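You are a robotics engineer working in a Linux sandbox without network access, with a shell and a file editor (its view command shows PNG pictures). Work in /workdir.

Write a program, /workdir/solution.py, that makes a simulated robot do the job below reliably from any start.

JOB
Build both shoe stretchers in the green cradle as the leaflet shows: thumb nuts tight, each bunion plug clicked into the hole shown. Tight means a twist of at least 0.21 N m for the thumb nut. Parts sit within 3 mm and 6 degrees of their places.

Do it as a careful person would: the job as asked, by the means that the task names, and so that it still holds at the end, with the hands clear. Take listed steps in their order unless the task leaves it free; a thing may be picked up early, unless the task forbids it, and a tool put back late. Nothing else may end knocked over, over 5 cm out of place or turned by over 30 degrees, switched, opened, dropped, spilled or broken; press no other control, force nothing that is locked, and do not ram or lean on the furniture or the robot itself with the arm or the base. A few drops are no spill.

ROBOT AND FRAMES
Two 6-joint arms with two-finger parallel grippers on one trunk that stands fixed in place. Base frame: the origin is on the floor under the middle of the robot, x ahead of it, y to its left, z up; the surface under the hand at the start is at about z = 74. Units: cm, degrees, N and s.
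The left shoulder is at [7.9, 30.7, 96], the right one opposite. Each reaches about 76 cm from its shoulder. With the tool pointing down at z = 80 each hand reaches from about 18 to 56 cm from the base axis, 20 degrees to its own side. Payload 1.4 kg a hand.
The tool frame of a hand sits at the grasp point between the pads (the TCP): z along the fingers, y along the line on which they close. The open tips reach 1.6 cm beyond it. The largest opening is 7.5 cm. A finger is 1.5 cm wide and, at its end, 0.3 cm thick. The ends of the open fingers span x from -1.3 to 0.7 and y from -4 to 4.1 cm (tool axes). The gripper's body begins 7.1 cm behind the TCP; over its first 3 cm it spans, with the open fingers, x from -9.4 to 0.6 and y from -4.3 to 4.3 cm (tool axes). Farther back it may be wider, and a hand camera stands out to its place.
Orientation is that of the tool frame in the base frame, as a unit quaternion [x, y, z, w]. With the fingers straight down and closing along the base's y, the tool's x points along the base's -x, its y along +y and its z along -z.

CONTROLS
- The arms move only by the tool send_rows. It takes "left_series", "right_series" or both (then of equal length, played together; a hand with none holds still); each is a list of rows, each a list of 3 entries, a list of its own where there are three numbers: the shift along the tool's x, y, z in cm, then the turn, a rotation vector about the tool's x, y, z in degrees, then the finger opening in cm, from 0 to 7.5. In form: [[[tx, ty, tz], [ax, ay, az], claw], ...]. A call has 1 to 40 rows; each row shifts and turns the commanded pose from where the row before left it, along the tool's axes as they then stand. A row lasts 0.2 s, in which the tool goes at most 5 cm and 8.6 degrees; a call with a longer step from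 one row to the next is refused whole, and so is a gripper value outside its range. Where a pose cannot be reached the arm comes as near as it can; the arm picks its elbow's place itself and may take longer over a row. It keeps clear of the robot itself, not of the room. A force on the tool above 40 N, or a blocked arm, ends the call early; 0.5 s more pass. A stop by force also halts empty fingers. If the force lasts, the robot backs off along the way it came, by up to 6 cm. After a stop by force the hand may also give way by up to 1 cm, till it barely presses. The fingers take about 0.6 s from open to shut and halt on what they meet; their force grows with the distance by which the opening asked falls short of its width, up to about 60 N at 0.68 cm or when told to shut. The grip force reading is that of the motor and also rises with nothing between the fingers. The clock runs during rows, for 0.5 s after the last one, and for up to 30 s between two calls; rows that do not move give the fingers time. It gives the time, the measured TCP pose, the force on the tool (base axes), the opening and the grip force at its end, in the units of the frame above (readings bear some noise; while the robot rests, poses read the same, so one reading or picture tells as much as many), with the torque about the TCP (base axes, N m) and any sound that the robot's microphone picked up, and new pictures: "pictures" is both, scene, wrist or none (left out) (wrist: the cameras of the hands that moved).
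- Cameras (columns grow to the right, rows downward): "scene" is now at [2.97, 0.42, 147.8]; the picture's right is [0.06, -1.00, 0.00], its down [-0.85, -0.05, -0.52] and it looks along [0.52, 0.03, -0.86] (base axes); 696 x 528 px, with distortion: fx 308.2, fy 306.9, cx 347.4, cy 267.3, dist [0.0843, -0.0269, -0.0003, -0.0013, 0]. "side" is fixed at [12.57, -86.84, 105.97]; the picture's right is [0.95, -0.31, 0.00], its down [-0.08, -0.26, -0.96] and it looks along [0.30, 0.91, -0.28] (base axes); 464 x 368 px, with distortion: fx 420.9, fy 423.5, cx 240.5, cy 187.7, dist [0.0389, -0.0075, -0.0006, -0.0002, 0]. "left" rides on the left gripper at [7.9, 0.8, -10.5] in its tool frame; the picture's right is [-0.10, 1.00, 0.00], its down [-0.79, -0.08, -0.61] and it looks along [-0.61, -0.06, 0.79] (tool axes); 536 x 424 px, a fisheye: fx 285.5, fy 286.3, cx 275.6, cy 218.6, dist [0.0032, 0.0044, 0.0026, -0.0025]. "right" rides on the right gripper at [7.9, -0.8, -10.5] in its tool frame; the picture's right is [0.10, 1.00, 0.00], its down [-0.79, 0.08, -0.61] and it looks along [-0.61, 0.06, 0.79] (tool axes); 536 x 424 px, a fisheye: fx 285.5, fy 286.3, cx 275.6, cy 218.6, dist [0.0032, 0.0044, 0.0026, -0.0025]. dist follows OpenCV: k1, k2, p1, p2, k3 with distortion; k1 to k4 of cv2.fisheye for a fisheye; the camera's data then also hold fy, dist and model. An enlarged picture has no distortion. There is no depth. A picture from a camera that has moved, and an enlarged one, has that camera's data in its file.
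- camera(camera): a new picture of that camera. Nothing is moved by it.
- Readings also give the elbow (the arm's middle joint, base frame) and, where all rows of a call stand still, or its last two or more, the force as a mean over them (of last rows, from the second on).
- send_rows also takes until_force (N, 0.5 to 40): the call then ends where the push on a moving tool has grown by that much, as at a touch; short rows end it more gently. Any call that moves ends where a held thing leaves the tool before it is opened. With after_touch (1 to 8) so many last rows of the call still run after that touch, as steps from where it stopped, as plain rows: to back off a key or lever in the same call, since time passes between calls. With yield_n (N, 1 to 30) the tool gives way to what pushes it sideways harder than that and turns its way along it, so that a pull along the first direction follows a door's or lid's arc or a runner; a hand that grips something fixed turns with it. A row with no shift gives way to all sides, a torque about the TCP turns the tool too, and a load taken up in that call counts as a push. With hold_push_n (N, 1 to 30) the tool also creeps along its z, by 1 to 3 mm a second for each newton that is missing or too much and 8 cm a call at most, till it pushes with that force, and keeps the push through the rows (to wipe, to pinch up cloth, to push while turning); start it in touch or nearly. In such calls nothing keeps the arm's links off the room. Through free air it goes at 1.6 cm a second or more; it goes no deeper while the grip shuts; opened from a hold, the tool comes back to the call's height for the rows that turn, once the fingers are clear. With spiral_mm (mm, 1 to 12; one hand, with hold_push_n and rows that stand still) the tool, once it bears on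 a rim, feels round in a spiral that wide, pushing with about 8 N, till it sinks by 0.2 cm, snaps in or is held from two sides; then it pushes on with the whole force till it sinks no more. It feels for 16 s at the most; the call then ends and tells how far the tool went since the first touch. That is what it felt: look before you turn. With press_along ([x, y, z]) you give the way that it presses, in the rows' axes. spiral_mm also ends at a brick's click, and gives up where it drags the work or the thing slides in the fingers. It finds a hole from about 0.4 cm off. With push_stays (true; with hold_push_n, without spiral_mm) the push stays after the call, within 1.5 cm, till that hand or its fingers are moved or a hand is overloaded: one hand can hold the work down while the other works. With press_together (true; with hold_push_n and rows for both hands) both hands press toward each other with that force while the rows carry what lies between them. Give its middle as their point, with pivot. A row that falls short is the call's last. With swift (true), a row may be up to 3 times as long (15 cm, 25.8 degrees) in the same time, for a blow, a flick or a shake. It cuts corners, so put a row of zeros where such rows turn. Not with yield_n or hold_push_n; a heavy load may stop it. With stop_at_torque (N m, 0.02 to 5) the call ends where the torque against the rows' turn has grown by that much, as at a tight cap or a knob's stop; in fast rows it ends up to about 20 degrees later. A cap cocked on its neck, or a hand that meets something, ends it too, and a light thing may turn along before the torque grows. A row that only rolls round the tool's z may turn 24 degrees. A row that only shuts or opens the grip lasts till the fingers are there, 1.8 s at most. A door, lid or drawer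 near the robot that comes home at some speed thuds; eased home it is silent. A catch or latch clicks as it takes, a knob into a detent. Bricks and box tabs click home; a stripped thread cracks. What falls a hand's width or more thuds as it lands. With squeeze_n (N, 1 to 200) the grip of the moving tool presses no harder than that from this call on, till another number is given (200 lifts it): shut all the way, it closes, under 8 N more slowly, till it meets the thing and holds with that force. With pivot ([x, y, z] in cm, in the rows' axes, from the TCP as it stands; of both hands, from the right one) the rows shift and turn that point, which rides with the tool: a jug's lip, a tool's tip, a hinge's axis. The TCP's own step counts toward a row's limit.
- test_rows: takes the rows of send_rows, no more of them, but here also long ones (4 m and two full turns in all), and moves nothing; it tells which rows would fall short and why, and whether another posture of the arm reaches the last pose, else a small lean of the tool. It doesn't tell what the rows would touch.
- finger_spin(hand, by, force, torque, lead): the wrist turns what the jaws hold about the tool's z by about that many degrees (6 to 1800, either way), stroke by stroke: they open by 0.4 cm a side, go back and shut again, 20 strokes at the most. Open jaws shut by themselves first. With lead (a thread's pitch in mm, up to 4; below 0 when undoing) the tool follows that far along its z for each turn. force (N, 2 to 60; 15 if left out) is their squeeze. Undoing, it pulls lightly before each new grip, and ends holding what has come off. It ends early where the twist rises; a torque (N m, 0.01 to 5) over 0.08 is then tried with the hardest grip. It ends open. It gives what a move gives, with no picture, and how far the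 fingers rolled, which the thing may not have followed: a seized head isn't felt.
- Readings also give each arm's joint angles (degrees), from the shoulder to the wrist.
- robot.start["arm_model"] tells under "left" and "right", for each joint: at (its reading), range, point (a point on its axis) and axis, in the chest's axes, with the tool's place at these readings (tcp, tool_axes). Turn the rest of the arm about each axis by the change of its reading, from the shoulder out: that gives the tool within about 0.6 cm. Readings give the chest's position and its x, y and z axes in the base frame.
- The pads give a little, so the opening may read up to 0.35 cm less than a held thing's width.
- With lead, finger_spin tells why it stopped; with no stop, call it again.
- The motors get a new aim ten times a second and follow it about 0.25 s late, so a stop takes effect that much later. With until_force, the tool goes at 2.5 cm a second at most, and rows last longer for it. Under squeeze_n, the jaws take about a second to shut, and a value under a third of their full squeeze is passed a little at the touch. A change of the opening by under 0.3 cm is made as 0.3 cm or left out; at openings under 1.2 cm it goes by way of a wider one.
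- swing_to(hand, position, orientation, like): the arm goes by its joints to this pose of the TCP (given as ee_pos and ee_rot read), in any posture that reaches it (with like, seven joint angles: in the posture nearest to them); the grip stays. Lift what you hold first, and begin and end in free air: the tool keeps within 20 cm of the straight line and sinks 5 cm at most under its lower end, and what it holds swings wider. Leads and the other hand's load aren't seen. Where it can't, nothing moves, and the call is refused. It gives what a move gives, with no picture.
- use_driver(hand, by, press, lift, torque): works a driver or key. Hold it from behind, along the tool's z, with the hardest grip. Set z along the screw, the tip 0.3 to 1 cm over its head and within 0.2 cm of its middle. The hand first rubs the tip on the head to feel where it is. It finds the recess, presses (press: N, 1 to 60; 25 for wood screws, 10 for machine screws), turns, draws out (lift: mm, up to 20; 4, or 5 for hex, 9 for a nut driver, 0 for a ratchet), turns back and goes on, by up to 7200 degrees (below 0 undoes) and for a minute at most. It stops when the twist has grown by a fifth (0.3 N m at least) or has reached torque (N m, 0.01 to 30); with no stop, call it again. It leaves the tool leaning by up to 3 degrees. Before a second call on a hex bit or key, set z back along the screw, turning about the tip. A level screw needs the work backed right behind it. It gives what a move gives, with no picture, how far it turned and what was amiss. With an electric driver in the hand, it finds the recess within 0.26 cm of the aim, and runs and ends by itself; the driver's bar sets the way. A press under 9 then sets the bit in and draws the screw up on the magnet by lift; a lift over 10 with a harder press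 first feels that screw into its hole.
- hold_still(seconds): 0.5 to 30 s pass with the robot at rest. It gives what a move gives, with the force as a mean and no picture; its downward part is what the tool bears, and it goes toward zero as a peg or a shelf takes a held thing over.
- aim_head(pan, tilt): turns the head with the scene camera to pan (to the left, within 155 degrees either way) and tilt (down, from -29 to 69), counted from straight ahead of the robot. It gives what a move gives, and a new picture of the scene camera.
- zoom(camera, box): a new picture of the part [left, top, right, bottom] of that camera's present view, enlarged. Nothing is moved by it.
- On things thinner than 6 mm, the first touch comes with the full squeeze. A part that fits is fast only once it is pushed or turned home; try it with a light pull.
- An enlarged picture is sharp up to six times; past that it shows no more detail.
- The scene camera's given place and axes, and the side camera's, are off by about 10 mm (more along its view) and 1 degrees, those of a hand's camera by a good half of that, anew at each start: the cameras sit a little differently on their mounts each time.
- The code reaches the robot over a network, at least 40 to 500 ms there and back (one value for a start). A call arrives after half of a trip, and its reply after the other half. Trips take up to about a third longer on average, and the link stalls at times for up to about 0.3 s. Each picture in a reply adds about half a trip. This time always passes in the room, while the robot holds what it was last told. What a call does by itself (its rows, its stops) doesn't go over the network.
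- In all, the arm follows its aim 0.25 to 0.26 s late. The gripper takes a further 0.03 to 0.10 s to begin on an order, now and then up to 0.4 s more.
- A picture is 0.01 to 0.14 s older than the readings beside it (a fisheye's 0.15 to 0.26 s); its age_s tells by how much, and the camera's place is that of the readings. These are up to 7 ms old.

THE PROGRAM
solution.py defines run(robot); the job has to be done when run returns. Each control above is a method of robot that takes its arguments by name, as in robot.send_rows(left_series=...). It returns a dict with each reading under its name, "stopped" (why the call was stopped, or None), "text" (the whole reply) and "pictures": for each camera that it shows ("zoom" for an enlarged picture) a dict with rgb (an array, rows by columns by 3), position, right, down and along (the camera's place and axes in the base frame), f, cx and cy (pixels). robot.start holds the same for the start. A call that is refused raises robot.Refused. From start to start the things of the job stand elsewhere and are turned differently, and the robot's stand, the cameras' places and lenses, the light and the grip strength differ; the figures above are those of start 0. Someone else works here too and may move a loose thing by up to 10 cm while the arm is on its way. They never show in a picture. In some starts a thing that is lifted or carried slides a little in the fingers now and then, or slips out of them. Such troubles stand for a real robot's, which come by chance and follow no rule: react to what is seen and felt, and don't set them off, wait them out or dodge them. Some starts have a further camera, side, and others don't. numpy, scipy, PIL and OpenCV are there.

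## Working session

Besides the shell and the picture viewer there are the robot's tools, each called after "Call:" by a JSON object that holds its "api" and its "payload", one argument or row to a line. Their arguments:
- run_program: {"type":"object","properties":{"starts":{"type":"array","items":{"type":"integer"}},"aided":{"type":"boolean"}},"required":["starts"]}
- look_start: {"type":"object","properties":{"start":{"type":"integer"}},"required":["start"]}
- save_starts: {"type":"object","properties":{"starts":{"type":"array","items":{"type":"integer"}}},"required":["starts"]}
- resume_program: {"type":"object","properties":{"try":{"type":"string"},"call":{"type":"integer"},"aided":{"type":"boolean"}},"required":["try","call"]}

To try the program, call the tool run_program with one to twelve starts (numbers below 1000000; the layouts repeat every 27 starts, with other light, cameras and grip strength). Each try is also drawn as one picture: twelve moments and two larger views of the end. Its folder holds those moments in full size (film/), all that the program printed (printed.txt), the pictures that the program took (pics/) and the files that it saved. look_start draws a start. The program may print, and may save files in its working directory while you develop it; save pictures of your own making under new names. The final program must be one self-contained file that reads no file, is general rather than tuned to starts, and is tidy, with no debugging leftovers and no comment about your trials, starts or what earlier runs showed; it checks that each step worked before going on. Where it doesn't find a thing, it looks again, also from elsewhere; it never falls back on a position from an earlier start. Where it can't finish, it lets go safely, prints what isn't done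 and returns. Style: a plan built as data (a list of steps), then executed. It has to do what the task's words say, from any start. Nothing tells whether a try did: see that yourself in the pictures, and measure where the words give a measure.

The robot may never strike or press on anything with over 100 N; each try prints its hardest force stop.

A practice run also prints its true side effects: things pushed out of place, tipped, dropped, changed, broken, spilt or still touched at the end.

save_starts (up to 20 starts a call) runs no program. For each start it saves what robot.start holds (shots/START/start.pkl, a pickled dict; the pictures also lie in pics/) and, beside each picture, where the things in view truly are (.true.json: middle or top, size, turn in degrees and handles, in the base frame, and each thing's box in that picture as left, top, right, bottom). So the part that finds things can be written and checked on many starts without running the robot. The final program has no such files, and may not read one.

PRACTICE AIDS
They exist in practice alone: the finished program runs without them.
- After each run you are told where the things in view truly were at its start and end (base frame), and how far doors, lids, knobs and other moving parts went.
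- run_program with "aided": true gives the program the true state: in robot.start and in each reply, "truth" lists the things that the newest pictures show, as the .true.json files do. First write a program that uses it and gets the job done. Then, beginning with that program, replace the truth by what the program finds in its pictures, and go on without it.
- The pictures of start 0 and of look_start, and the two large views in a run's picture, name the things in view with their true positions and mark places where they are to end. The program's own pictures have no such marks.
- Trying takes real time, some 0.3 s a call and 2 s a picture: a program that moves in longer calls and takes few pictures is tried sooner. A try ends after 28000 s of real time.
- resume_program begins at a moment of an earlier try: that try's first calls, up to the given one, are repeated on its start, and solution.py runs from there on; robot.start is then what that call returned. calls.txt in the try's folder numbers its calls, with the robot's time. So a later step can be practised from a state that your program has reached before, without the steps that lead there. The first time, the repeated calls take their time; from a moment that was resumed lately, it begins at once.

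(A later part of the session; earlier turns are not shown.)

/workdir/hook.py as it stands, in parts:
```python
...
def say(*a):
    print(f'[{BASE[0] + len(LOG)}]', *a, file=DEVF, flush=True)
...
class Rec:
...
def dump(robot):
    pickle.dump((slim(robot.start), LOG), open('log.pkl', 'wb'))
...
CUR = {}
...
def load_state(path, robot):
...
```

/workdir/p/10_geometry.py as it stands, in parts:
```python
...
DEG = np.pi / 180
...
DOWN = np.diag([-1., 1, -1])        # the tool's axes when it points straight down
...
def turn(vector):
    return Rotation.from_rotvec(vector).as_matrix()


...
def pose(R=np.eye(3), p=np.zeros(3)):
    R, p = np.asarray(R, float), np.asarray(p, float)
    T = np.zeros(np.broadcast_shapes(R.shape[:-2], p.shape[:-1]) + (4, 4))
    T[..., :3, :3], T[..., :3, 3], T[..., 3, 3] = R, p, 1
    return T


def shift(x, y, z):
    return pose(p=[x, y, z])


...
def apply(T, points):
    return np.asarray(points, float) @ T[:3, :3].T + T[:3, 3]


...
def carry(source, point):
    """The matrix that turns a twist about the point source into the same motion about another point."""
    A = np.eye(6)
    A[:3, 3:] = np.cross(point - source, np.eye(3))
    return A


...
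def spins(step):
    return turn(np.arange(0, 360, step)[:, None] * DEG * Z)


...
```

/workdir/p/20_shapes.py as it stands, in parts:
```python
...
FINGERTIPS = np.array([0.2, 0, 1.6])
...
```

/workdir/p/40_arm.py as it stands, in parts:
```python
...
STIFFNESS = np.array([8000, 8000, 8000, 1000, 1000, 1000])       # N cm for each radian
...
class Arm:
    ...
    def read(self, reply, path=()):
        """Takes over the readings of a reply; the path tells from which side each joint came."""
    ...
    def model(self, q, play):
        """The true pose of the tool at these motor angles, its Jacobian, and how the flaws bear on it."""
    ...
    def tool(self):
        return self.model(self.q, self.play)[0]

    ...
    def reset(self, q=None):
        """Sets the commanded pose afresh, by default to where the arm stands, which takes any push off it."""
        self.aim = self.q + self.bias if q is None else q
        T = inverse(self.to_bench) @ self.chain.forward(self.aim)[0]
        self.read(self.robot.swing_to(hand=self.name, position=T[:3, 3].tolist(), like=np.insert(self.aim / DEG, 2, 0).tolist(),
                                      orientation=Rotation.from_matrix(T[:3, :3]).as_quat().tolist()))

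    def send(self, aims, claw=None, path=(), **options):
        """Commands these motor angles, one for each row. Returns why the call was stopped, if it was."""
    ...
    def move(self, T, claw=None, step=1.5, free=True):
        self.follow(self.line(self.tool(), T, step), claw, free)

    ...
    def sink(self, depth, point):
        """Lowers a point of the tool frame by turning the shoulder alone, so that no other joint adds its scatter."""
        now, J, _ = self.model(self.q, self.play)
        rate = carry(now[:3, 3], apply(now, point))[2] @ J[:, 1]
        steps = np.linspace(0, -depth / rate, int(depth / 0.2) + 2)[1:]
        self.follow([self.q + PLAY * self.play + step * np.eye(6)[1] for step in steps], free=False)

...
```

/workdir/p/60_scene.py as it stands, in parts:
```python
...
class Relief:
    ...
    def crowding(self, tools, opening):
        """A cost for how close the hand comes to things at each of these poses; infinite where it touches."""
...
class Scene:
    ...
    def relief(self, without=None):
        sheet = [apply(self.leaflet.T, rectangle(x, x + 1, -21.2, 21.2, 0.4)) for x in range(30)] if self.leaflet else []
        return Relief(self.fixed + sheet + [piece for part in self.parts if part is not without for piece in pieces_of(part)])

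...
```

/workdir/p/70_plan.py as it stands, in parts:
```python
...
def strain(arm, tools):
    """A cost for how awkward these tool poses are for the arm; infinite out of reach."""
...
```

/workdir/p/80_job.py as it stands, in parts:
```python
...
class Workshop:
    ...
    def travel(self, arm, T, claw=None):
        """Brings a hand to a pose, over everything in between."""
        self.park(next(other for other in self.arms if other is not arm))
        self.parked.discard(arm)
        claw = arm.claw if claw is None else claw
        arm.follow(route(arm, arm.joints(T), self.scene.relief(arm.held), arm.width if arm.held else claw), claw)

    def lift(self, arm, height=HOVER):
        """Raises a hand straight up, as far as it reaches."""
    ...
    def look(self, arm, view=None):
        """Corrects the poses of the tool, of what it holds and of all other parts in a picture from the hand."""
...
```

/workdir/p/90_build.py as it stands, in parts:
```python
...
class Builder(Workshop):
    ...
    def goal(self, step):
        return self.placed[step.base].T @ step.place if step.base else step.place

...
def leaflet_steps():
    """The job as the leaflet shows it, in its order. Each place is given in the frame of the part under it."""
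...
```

```bash
cd /workdir; ./sm 032_start0 260
```

```text
[452] NOTE keys [{'name': 'thumb nut', 'centre': [41.1, -1.6, 82.8], 'size': [2.8, 2.8, 1.8], 'yaw': 109.0, 'tilt': 0, 'foot_top_z': [81.9, 83.7]}, {'name': 'thumb nut', 'centre': [41.2, 10.7, 82.2], 'size': [2.8, 2.8, 1.8], 'yaw': -14.0, 'tilt': 0, 'foot_top_
[457] NOTE grip 35 2.68 [{'centre': [41.2, 10.7, 82.2], 'yaw': -14.0}]
[458] NOTE   turned -17 tq 0.08 lead -0.57 [-5.7, 3.7, 0.5] 
[459] NOTE   turned -34 tq 0.06 lead -0.66 [-3.1, 2.8, 0.3] 
[460] NOTE   turned -50 tq 0.11 lead -0.86 [-5.4, 3.1, -0.8] 
[462] NOTE   turned -66 tq 0.06 lead -0.76 [-5.3, 3.7, -0.4] [{'centre': [41.2, 10.7, 82.2], 'yaw': -86.0}]
[468] NOTE grip 35 2.67 [{'centre': [41.1, 10.8, 82.2], 'yaw': -86.0}]
[469] NOTE   turned -17 tq 0.1 lead -0.98 [-6.2, 3.0, -0.9] 
[470] NOTE   turned -34 tq 0.08 lead -0.76 [-4.3, 2.1, -1.2] 
[471] NOTE   turned -50 tq 0.06 lead -0.96 [-4.8, 3.3, 0.0] 
[473] NOTE   turned -66 tq 0.08 lead -0.84 [-4.8, 2.9, -1.4] [{'centre': [41.1, 10.7, 82.2], 'yaw': -155.0}]
[479] NOTE grip 35 2.69 [{'centre': [41.1, 10.8, 82.2], 'yaw': -155.0}]
[480] NOTE   turned -17 tq 0.06 lead -1.13 [-4.2, 4.2, 0.2] 
[481] NOTE   turned -33 tq 0.14 lead -1.28 [-6.8, 3.5, -0.8] 
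[482] NOTE   turned -48 tq 0.36 lead -2.89 [-5.0, 3.0, 0.0] 
[484] NOTE   turned -65 tq 0.32 lead -2.36 [-4.3, 2.9, -0.8] [{'centre': [41.1, 10.8, 82.2], 'yaw': 164.0}]
[490] NOTE grip 35 2.66 [{'centre': [41.1, 10.7, 82.2], 'yaw': 164.0}]
[491] NOTE   turned -16 tq 0.19 lead -1.61 [-6.3, 2.3, 0.9] 
[492] NOTE   turned -31 tq 0.36 lead -3.12 [-5.4, 2.5, 1.8] 
[493] NOTE   turned -50 tq 0.14 lead -1.36 [-1.9, 1.8, 2.0] 
[495] NOTE   turned -65 tq 0.3 lead -2.57 [-1.7, 1.1, 0.9] [{'centre': [41.1, 10.8, 82.2], 'yaw': 162.0}]
[501] NOTE grip 35 2.66 [{'centre': [41.2, 10.8, 82.2], 'yaw': 162.0}]
[502] NOTE   turned -16 tq 0.23 lead -2.14 [-5.0, 1.9, -0.3] 
[503] NOTE   turned -32 tq 0.42 lead -3.11 [-6.1, 3.5, -1.1] 
[504] NOTE   turned -50 tq 0.09 lead -1.3 [-4.2, 2.3, -0.3] 
[506] NOTE   turned -64 tq 0.39 lead -2.97 [-7.8, 5.7, -1.2] [{'centre': [41.2, 10.8, 82.2], 'yaw': 161.0}]
[512] NOTE grip 35 2.66 [{'centre': [41.2, 10.8, 82.2], 'yaw': 161.0}]
[513] NOTE   turned -16 tq 0.25 lead -1.87 [-4.2, 1.6, -1.1] 
[514] NOTE   turned -32 tq 0.49 lead -3.06 [-8.9, 3.4, -0.4] 
[515] NOTE   turned -50 tq 0.13 lead -1.38 [-6.1, 4.1, -0.7] 
[517] NOTE   turned -65 tq 0.34 lead -2.68 [-7.0, 4.6, -0.4] [{'centre': [41.2, 10.8, 82.2], 'yaw': 160.0}]
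[523] NOTE grip 35 2.63 [{'centre': [41.1, 10.8, 82.2], 'yaw': 160.0}]
[524] NOTE   turned -16 tq 0.26 lead -2.28 [-4.9, 3.5, 0.0] 
[525] NOTE   turned -32 tq 0.41 lead -2.97 [-5.1, 3.2, -0.6] 
[526] NOTE   turned -49 tq 0.14 lead -1.6 [-4.9, 1.9, -0.7] 
[528] NOTE   turned -64 tq 0.41 lead -3.02 [-4.2, 3.2, -0.9] [{'centre': [41.1, 10.8, 82.2], 'yaw': 159.0}]
[534] NOTE grip 60 2.62 [{'centre': [41.1, 10.8, 82.2], 'yaw': 158.0}]
[535] NOTE   turned -13 tq 0.71 lead -4.87 [-5.5, 3.5, 0.7] 
[536] NOTE   turned -33 tq 0.15 lead -2.0 [-5.2, 2.6, -1.2] 
[537] NOTE   turned -48 tq 0.58 lead -3.7 [-5.2, 3.3, 0.4] 
[539] NOTE   turned -64 tq 0.41 lead -3.09 [-4.5, 3.8, -0.3] [{'centre': [41.2, 10.8, 82.2], 'yaw': 150.0}]
[545] NOTE grip 60 2.67 [{'centre': [41.1, 10.8, 82.2], 'yaw': 150.0}]
[546] NOTE   turned -14 tq 0.63 lead -4.5 [-4.3, 2.5, -0.3] 
[547] NOTE   turned -33 tq 0.08 lead -1.51 [-5.4, 2.0, -1.0] 
[548] NOTE   turned -47 tq 0.64 lead -4.19 [-8.2, 5.6, -0.7] 
[550] NOTE   turned -65 tq 0.23 lead -2.2 [-3.0, 2.4, 0.1] [{'centre': [41.2, 10.8, 82.2], 'yaw': 149.0}]
```

```bash
cd /workdir && cat > e14.py <<'E'
def run(robot):
    robot = Rec(robot)
    try:
        steps = leaflet_steps(); b = load_state('/workdir/runs/031_start0/st/379.pkl', robot); BASE[0] = 448
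        step = CUR['step'] = steps[8]; CUR['b'] = b; arm = b.arms[0]
        arm.read(robot.start); arm.aim = None; arm.claw = arm.width; b.parked.discard(arm)
        b.lift(arm)
        top = b.goal(steps[10])[:3, 3] + (-.7, .3, 0)
        for lean in (35, 52):
            R = spins(10) @ turn(-lean * DEG * Y) @ DOWN; tip = FINGERTIPS + .55 * X
            tools = pose(R, top - R @ tip); T = tools[np.argmin(strain(arm, tools) + b.scene.relief().crowding(shift(0, 0, .4) @ tools, 0))]
            rd = lambda: (arm.reply['left_ft_force'], 'tip', apply(arm.tool(), tip) - top, 'lead', (arm.aim - arm.q) / DEG if arm.aim is not None else None)
            def start():
                b.travel(arm, shift(0, 0, 1.5) @ T, 0); b.look(arm); arm.move(shift(0, 0, .5) @ T, step=.5); arm.sink(1., tip); say('NOTE lean', lean, *rd())
            start()
            for force in (8, 14, 20, 26):
                now_, J, _ = arm.model(arm.q, arm.play); lead = -force * carry(now_[:3, 3], apply(now_, tip))[2] @ J / STIFFNESS; a0 = arm.aim
                st = arm.send([a0 + s * lead for s in (.15, .3, .5, .7, .85, 1, 1, 1)]); say('NOTE', force, st, *rd())
                if st: break
                arm.send([a0 + s * lead for s in (.7, .4, .15, 0)])
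            b.lift(arm, 2); start()
            for force in (14, 25):
                if arm.aim is None: arm.reset()
                st = arm.send([arm.aim] * 15, hold_push_n=force, press_along=(-arm.tool()[2, :3]).tolist()); arm.aim = None
                say('NOTE hold', force, st, *rd(), arm.reply['clock'])
            b.lift(arm, 2)
    except Exception:
        say(traceback.format_exc()); print(traceback.format_exc()[-300:])
    dump(robot)
E
./mk e14.py
```

```text
(no output)
```

Call:
{"api": "resume_program", "payload": {
  "try": "031_start0",
  "call": 448
}}

```text
start 0: the program ran to its end; ended at 902 s after 42 calls; force stops 0; side effects: none; picture: runs/033_start0/film.png
truly, at the start (base frame, cm): stretcher spindle middle [50.0, 23.0, 78.1], turned 0.0 degrees; left beech toe half middle [58.1, 38.9, 76.7], turned 0.0 degrees; right beech toe half middle [58.1, 31.2, 76.7], turned 0.0 degrees; beech heel block middle [37.1, 31.6, 76.3], turned 113.0 degrees; stretcher spindle middle [50.0, -14.0, 78.1], turned 0.0 degrees; left cedar toe half middle [58.1, -22.1, 76.7], turned 0.0 degrees; right cedar toe half middle [58.1, -29.8, 76.7], turned 0.0 degrees; cedar heel block middle [44.9, -28.2, 76.3], turned 180.0 degrees; thumb nut middle [57.6, 47.8, 75.8], turned -92.0 degrees; thumb nut middle [31.5, -32.1, 75.0], turned -165.0 degrees; small bunion plug middle [70.6, 27.5, 75.1], turned -8.0 degrees; small bunion plug middle [37.9, 46.9, 75.7], turned -17.0 degrees; small bunion plug middle [46.7, -40.8, 74.8], turned -131.0 degrees; small bunion plug middle [35.6, -41.0, 74.8], turned -109.0 degrees; large bunion plug middle [41.3, 41.4, 76.0], turned -60.0 degrees; large bunion plug middle [37.2, -34.3, 76.0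], turned 93.0 degrees
truly, at the end (base frame, cm): stretcher spindle middle [49.2, 10.7, 79.5], turned 0.0 degrees; left beech toe half middle [59.4, 13.2, 78.7], turned -2.0 degrees; right beech toe half middle [59.3, 8.0, 78.7], turned -1.0 degrees; beech heel block middle [41.4, 10.7, 79.9], turned 0.0 degrees; stretcher spindle middle [49.0, -1.7, 79.5], turned 0.0 degrees; left cedar toe half middle [59.1, 0.8, 78.7], turned 0.0 degrees; right cedar toe half middle [59.1, -4.3, 78.7], turned 0.0 degrees; cedar heel block middle [41.3, -1.7, 79.9], turned 0.0 degrees; thumb nut middle [41.1, -1.7, 82.8], turned 109.0 degrees; thumb nut middle [41.3, 10.7, 82.2], turned -14.0 degrees; small bunion plug middle [70.6, 27.5, 75.1], turned -8.0 degrees; small bunion plug middle [37.9, 46.9, 75.7], turned -17.0 degrees; small bunion plug middle [46.7, -40.8, 74.8], turned -131.0 degrees; small bunion plug middle [35.6, -41.0, 74.8], turned -109.0 degrees; large bunion plug middle [41.3, 41.4, 76.0], turned -60.0 degrees; large bunion plug middle [37.2, -34.3, 76.0], turned 93.0 degrees
```

```bash
cd /workdir; ./sm 033_start0 260
```

```text
[454]   SINK 1.0 -> None [ 0.22  0.07 -0.44  0.01 -0.16  0.1 ] [-7.3, 2.2, 2.0]
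[454] NOTE lean 35 [-7.3, 2.2, 2.0] tip [0.45 0.34 0.07] lead [-0.21  1.11 -0.12 -0.1   0.15 -0.18]
[455] NOTE 8 None [-2.9, 0.7, 8.7] tip [ 0.35  0.38 -0.29] lead [-0.19  3.99  1.96  5.31  0.26 -0.06]
[457] NOTE 14 None [-2.9, 1.1, 14.2] tip [ 0.12  0.42 -0.62] lead [-0.17  6.07  3.73  8.86  0.48 -0.02]
[459] stopped send_rows stopped in row 8 (left hand): the arm was blocked (hand on something outside); the commanded pose is now the measured one
[459] NOTE 20 stopped in row 8 (left hand): the arm was blocked (hand on something outside); the commanded pose is now the measured one [-4.1, 0.9, 3.6] tip [ 0.72  0.3  -0.14] lead None
[465]   SINK 1.0 -> None [-0.07 -0.08 -0.69  0.3   0.04 -0.29] [-5.8, 2.7, 2.2]
[465] NOTE lean 35 [-5.8, 2.7, 2.2] tip [ 0.   -0.36  0.07] lead [ 0.17  1.37 -0.13  0.44  0.18 -0.2 ]
[466] NOTE hold 14 None [-13.5, 4.9, 14.9] tip [ 0.75 -0.6  -0.66] lead None 861.0
[468] NOTE hold 25 None [-20.1, 6.7, 22.6] tip [ 0.91 -0.65 -0.85] lead None 865.5
[474]   SINK 1.0 -> None [ 0.22 -0.14 -0.39 -0.09 -0.18 -0.17] [-2.8, 0.7, 3.1]
[474] NOTE lean 52 [-2.8, 0.7, 3.1] tip [ 0.29 -0.51  0.1 ] lead [ 0.18  1.01 -0.33  0.49 -0.33 -0.39]
[475] NOTE 8 None [-0.7, -0.8, 9.1] tip [-0.03 -0.52 -0.35] lead [ 0.16  3.81  1.81  5.79  2.88 -0.14]
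[477] NOTE 14 None [2.2, 0.8, 14.7] tip [-0.28 -0.53 -0.69] lead [0.13 5.85 3.5  9.46 5.23 0.01]
[479] stopped send_rows stopped in row 8 (left hand): the arm was blocked (hand on something outside); the commanded pose is now the measured one
[479] NOTE 20 stopped in row 8 (left hand): the arm was blocked (hand on something outside); the commanded pose is now the measured one [-4.0, 0.7, 2.1] tip [-0.1  -0.96 -0.08] lead None
[485]   SINK 1.0 -> None [ 0.32  0.1  -0.26 -0.29 -0.81  0.33] [-4.4, -0.2, 3.4]
[485] NOTE lean 52 [-4.4, -0.2, 3.4] tip [0.16 0.28 0.02] lead [-0.19  1.46  0.02  0.98  0.55  0.13]
[486] NOTE hold 14 None [-10.7, 4.6, 12.9] tip [ 0.97 -0.6  -0.72] lead None 894.8
[488] NOTE hold 25 None [-21.0, 11.6, 22.4] tip [ 1.13 -1.05 -0.9 ] lead None 899.3
```

```bash
cd /workdir && ls && wc -l p/* hook.py devlib.py && cat p/0* p/10* p/20* 2>/dev/null
```

```text
G.json
T0.pkl
Ts.pkl
a1.py
a2.pkl
a2.py
a3.py
aims10.pkl
b1.py
b2.py
b3.py
b4.py
b5.py
c1.py
dev.py
dev.txt
devlib.py
e1.py
e10.py
e11.py
e12.py
e13.py
e14.py
e2.py
e3.py
e4.py
e5.py
e6.py
e7.py
e8.py
e9.py
ex.py
exp1.py
exp2.py
exp3.py
exp4.py
g1.py
g2.py
g3.py
g4.py
g5.py
geo.py
hook.py
lst.py
mk
mont.py
mounts.pkl
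p
p_bak1
pics
rj.py
runs
shots
sm
solution.py
src
start0
sub.py
t1.py
t10.py
t11.py
t12.py
t13.py
t14.py
t15.py
t16.py
t2.py
t3.py
t4.py
t5.py
t6.py
t7.py
t8.py
t9.py
things.pkl
viz
zooms.pkl
    88 p/10_geometry.py
   180 p/20_shapes.py
   219 p/30_vision.py
   308 p/40_arm.py
   102 p/50_kinds.py
   292 p/60_scene.py
   157 p/70_plan.py
   178 p/80_job.py
   306 p/90_build.py
   145 hook.py
    50 devlib.py
  2025 total
"""Builds the two shoe stretchers of the leaflet in the green cradle.

All poses are 4x4 matrices in the bench frame: its origin lies on the board under the middle of the
cradle, x points away from the robot and z up. Lengths are in cm. A twist is a small shift and
rotation vector, in bench axes, about the origin of the thing that it moves.
"""
from collections import Counter, namedtuple

import cv2
import numpy as np
from scipy.spatial import ConvexHull
from scipy.spatial.transform import Rotation

DEG = np.pi / 180
X, Y, Z = np.eye(3)
DOWN = np.diag([-1., 1, -1])        # the tool's axes when it points straight down
RANDOM = np.random.default_rng(0)


class Trouble(Exception):
    """A move or a check did not work out."""


# ---------------------------------------------------------------------------------- geometry

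def unit(v):
    return v / (np.linalg.norm(v, axis=-1, keepdims=True) + 1e-12)


def turn(vector):
    return Rotation.from_rotvec(vector).as_matrix()


def rotvec(R):
    return Rotation.from_matrix(R).as_rotvec()


def pose(R=np.eye(3), p=np.zeros(3)):
    R, p = np.asarray(R, float), np.asarray(p, float)
    T = np.zeros(np.broadcast_shapes(R.shape[:-2], p.shape[:-1]) + (4, 4))
    T[..., :3, :3], T[..., :3, 3], T[..., 3, 3] = R, p, 1
    return T


def shift(x, y, z):
    return pose(p=[x, y, z])


def inverse(T):
    R = np.swapaxes(T[..., :3, :3], -1, -2)
    return pose(R, -(R @ T[..., :3, 3:])[..., 0])


def apply(T, points):
    return np.asarray(points, float) @ T[:3, :3].T + T[:3, 3]


def nudge(T, twist):
    return pose(turn(twist[3:]) @ T[:3, :3], T[:3, 3] + twist[:3])


def between(A, B):
    """The twist that takes pose A to pose B."""
    return np.r_[B[:3, 3] - A[:3, 3], rotvec(B[:3, :3] @ A[:3, :3].T)]


def carry(source, point):
    """The matrix that turns a twist about the point source into the same motion about another point."""
    A = np.eye(6)
    A[:3, 3:] = np.cross(point - source, np.eye(3))
    return A


def upright(direction):
    """The least rotation that makes this direction point straight up."""
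    axis = np.cross(direction, Z)
    angle = np.arctan2(np.linalg.norm(axis), direction[2])
    return turn(angle * (unit(axis) if np.linalg.norm(axis) > 1e-6 else X))


def spins(step):
    return turn(np.arange(0, 360, step)[:, None] * DEG * Z)


def doubt(across, up, lean, yaw):
    """The covariance of a pose, from its spreads in cm and degrees."""
    return np.diag(np.r_[across, across, up, lean * DEG, lean * DEG, yaw * DEG] ** 2)


# ---------------------------------------------------------------------------------- shapes

DECK, TABLE, LANE = 1.4, -0.87, 6.2
TOE_HOLES = [(-5.04, 3.6), (-2.44, 3.1), (0.16, 2.68), (1.86, 2.68), (3.56, 2.68)]
HOLE_LINE = 0.48


class Shape:
    """The edges of a thing, to lay over pictures, and its convex pieces, which hide and obstruct."""

    def __init__(self, step=0.06):
        self.corners, self.edges, self.pieces, self.step = np.zeros((0, 3)), [], [], step

    def loft(self, rings, material, splits=()):
        G = np.array(rings, float)
        count, n, first = len(G), G.shape[1], len(self.corners)
        self.corners = np.vstack([self.corners, G.reshape(-1, 3)])
        H = np.roll(G, -1, 1)
        normals, middles = unit(np.cross(H[1:] - G[:-1], G[1:] - H[:-1])), (G[1:] + G[:-1]) / 2
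        normals *= np.sign((normals * (middles - middles.mean(1, keepdims=True))).sum())
        caps = [unit(np.cross(G[i], H[i]).sum(0)) for i in (0, -1)]
        caps = [np.tile(c * np.sign(c @ (G[i].mean(0) - G.mean((0, 1)))), (1, n, 1)) for c, i in zip(caps, (0, -1))]
        faces = np.concatenate([caps[0], normals, caps[1]])
        for i in range(count):
            for j in range(n):
                a = first + i * n
                self.edges.append((a + j, a + (j + 1) % n, faces[i, j], faces[i + 1, j], material, False))
                if i < count - 1:
                    self.edges.append((a + j, a + n + j, normals[i, j - 1], normals[i, j], material, False))
        cuts = [0, *splits, count - 1]
        self.pieces += [G[a:b + 1].reshape(-1, 3) for a, b in zip(cuts, cuts[1:])]
        return self

    def box(self, x0, x1, y0, y1, z0, z1, material):
        return self.loft([[(x0, y0, z), (x1, y0, z), (x1, y1, z), (x0, y1, z)] for z in (z0, z1)], material)

    def turned(self, at, profile, material, axis=2, n=20):
        angles = np.arange(n) * 2 * np.pi / n
        circle = np.c_[np.cos(angles), np.sin(angles), np.zeros(n)] * 2 / (1 + np.cos(np.pi / n))
        return self.loft([at + np.roll(r * circle + h * Z, (axis + 1) % 3, 1) for r, h in profile], material)

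    def patch(self, rim, facing):
        """A dark flat patch on the surface."""
        rim, first = np.array(rim, float), len(self.corners)
        self.corners = np.vstack([self.corners, rim])
        for j in range(len(rim)):
            k = (j + 1) % len(rim)
            self.edges.append((first + j, first + k, facing, unit(rim[j] + rim[k] - 2 * rim.mean(0)), 'hole', True))
        return self

    def hole(self, at, radius, slope=0., up=1.):
        angles = np.arange(16) * np.pi / 8
        rim = at + 1.01 * radius * np.c_[np.cos(angles), np.sin(angles), slope * np.cos(angles)]
        return self.patch(rim, up * unit(np.array([-slope, 0, 1.])))

    def done(self):
        a, b, face1, face2, material, flat = map(np.array, zip(*self.edges))
        along = self.corners[b] - self.corners[a]
        counts = np.maximum(1, np.round(np.linalg.norm(along, axis=1) / self.step)).astype(int)
        counts[(face1 * face2).sum(1) > 0.99999] = 0
        e = np.repeat(np.arange(len(a)), counts)
        self.tangents = along[e] / counts[e, None]
        order = np.arange(len(e)) - np.repeat(np.cumsum(counts) - counts, counts) + 0.5
        self.points = self.corners[a[e]] + self.tangents * order[:, None]
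        self.face1, self.face2, self.material, self.flat = face1[e], face2[e], material[e], flat[e]
        self.sharp = (self.face1 * self.face2).sum(1) < 0.5
        self.outward = np.where(self.flat[:, None], self.face2, self.face1 + self.face2)
        self.middle = (self.corners.min(0) + self.corners.max(0)) / 2
        self.radius = np.linalg.norm(self.corners - self.middle, axis=1).max()
        self.solids = []
        for piece in self.pieces:
            planes = ConvexHull(piece).equations
            planes = planes[np.unique(np.round(planes, 3), axis=0, return_index=True)[1]]
            centre = (piece.max(0) + piece.min(0)) / 2
            self.solids.append((planes, centre, np.linalg.norm(piece - centre, axis=1).max()))
        return self

    def hides(self, eye, points, grow):
        """Which points have this shape between them and the eye, all in the shape's own frame."""
        hidden, rays = np.zeros(len(points), bool), points - eye
        squares = (rays * rays).sum(1)
        for planes, centre, radius in self.solids:
            nearest = eye + np.clip(rays @ (centre - eye) / squares, 0, 1)[:, None] * rays
            i = np.flatnonzero((((nearest - centre) ** 2).sum(1) < (radius + grow + 0.05) ** 2) & ~hidden)
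            if len(i):
                rate = rays[i] @ planes[:, :3].T
                rate[np.abs(rate) < 1e-9] = 1e-9
                t = (grow - planes[:, :3] @ eye - planes[:, 3]) / rate
                hidden[i] = np.where(rate < 0, t, 0).max(1).clip(0) < np.where(rate > 0, t, 1).min(1).clip(None, 1)
        return hidden

    def distance(self, points):
        """A lower bound on the distance of each point from the shape, below zero inside it."""
        return np.min([(points @ planes[:, :3].T + planes[:, 3]).max(-1) for planes, _, _ in self.solids], 0)


def bench_shape():
    s = Shape(0.1).box(-15.4, 15.4, -11.93, 11.93, 0, DECK - 0.03, 'green')
    s.box(-17.86, 17.84, -43.85, 43.85, TABLE + 0.05, 0, 'board')
    for side in (1, -1):
        y, foot = side * LANE, DECK - 0.03
        for k in (1, -1):
            s.box(5.03, 11., *sorted([y + k * 2.9, y + k * 3.32]), foot, DECK + 0.48, 'rail')
            s.box(-10.81, -6.09, *sorted([y + k * 1.91, y + k * 2.27]), foot, DECK + 0.55, 'rail')
            s.box(*sorted([-8.45 + k * 2., -8.45 + k * 2.36]), y - 1.91, y + 1.91, foot, DECK + 0.55, 'rail')
        s.box(-11.45, 11.45, side * 40.46 - 1.4, side * 40.46 + 1.4, 0, 1.31, 'rack')
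        for x in (-9, -3, 3, 9):
            s.hole([x, side * 40.46, 1.31], 0.33)
    return s.done()


def leaflet_shape():
    """The sheet lies in its own xy plane, with x running up from its foot."""
    s = Shape(0.2).box(0, 30.1, -20.6, 20.6, -0.2, 0, 'rail')
    for rim in ([(8.13, -7.07), (8.13, -12.43), (1.13, -12.45), (1.13, -7.05)],
                [(24.97, 16.19), (24.01, 11.73), (18.95, 13.7), (20.11, 18.41)],
                [(9., 11.7), (7.4, 6.2), (1.4, 8.8), (3., 14.4)]):
        s.patch([(x, y, 0) for x, y in rim], Z)
    return s.done()


def spindle_shape():
    s = Shape().box(3.06, 11.95, -2.77, 2.77, 0, 0.6, 'metal').box(2.65, 4.7, -0.62, 0.62, 0, 2.3, 'metal')
    s.box(-10.27, -6.63, -1.75, 1.75, 0, 2.2, 'metal')
    pins = [(x, k * 2.12, 0.6, top) for x, top in ((6.2, 3.8), (10.5, 3.4)) for k in (1, -1)]
    for x, y, foot, top in pins + [(-9.4, 0, 2.2, 6.4), (-7.3, 0, 2.2, 4.)]:
        s.turned([x, y, 0], [(0.29, foot), (0.29, top - 0.15), (0.2, top)], 'pin')
    s.turned(1.4 * Z, [(0.33, -13.), (0.33, 2.65)], 'rod', axis=0)
    return s.turned(1.4 * Z, [(0.78, -14.98), (1.24, -14.7), (1.24, -13.31), (0.78, -13.02)], 'black', axis=0).done()


def toe_shape(side, wood):
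    rings = []
    for x, y, z in [(-6.65, 1.36, 3.6), (-3.65, 1.56, 3.6), (-1.43, 1.77, 2.68), (1.5, 1.77, 2.68),
                    (3.5, 1.6, 2.68), (5., 1.08, 2.68), (6., 0.36, 2.25), (6.65, -0.91, 1.83)]:
        r = 0.5 if x > 6.5 else 0.88
        bend = [(x, y - r + r * np.cos(a), z - r + r * np.sin(a)) for a in np.linspace(0, np.pi / 2, 5)]
        rings.append([(x, -1.8, 0), (x, y, 0), *bend, (x, -1.8, z)])
    s = Shape().loft(np.array(rings) * [1, side, 1], wood, splits=[2])
    for i, (x, z) in enumerate(TOE_HOLES):
        s.hole([x, -HOLE_LINE * side, z], 0.32, slope=-0.414 * (i == 1))
    return s.done()


def heel_shape(wood):
    rings, r = [], 0.52
    for d, z in [(0, 0)] + [(r - r * np.cos(a), 2.8 - r + r * np.sin(a)) for a in np.linspace(0, np.pi / 2, 4)]:
        back = [(-0.49 - (2.6 - d) * np.cos(a), (2.69 - d) * np.sin(a), z) for a in np.linspace(-90, 90, 17) * DEG]
        rings.append([(3.21, d - 2.7, z), *back, (3.21, 2.7 - d, z)])
    return Shape().loft(rings, wood).hole([0, 0, 2.8], 0.34).hole([2.1, 0, 2.8], 0.34).done()


def nut_shape():
    s = Shape().turned([0, 0, 0], [(1.39, -0.36), (1.39, 0.74), (1.27, 0.9)], 'brass', n=32)
    s.turned([0, 0, 0], [(0.77, -0.9), (0.77, -0.36)], 'brass')
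    return s.hole([0, 0, 0.9], 0.32).hole([0, 0, -0.9], 0.32, up=-1.).done()


def plug_shape(r, material):
    """The origin lies under the head, where the stem begins."""
    s = Shape(0.04).turned([0, 0, 0], [(r, 0), (r, 0.84), (0.72 * r, 1.26), (0.2 * r, 1.4)], material, n=28)
    return s.turned([0, 0, 0], [(0.17, -0.8), (0.26, -0.65), (0.26, 0)], material, n=14).done()


FINGERTIPS = np.array([0.2, 0, 1.6])
FINGER_RINGS = [(1.6, -0.22, 0.6, 0.03, 0.23), (1.5, -0.34, 0.7, 0, 0.29), (-1.05, -2.5, 0.7, 0, 0.73),
                (-3.6, -5.3, 0.7, 0.2, 1.78), (-4.8, -8.9, 0.7, 0.3, 2.28), (-5.8, -8.9, 0.7, 0.4, 2.45)]


def finger_shape(side):
    """In the tool's axes, with the pad at y = 0."""
    rings = [[(x0, y0, z), (x1, y0, z), (x1, y1, z), (x0, y1, z)] for z, x0, x1, y0, y1 in FINGER_RINGS]
    return Shape().loft(np.array(rings) * [1, side, 1], 'finger', splits=[2, 3]).done()


BENCH, LEAFLET = bench_shape(), leaflet_shape()
FINGERS = {side: finger_shape(side) for side in (1, -1)}
PALM = Shape(0.5).box(-9.4, 0.8, -5.2, 5.2, -10., -5.8, 'finger').done()
```

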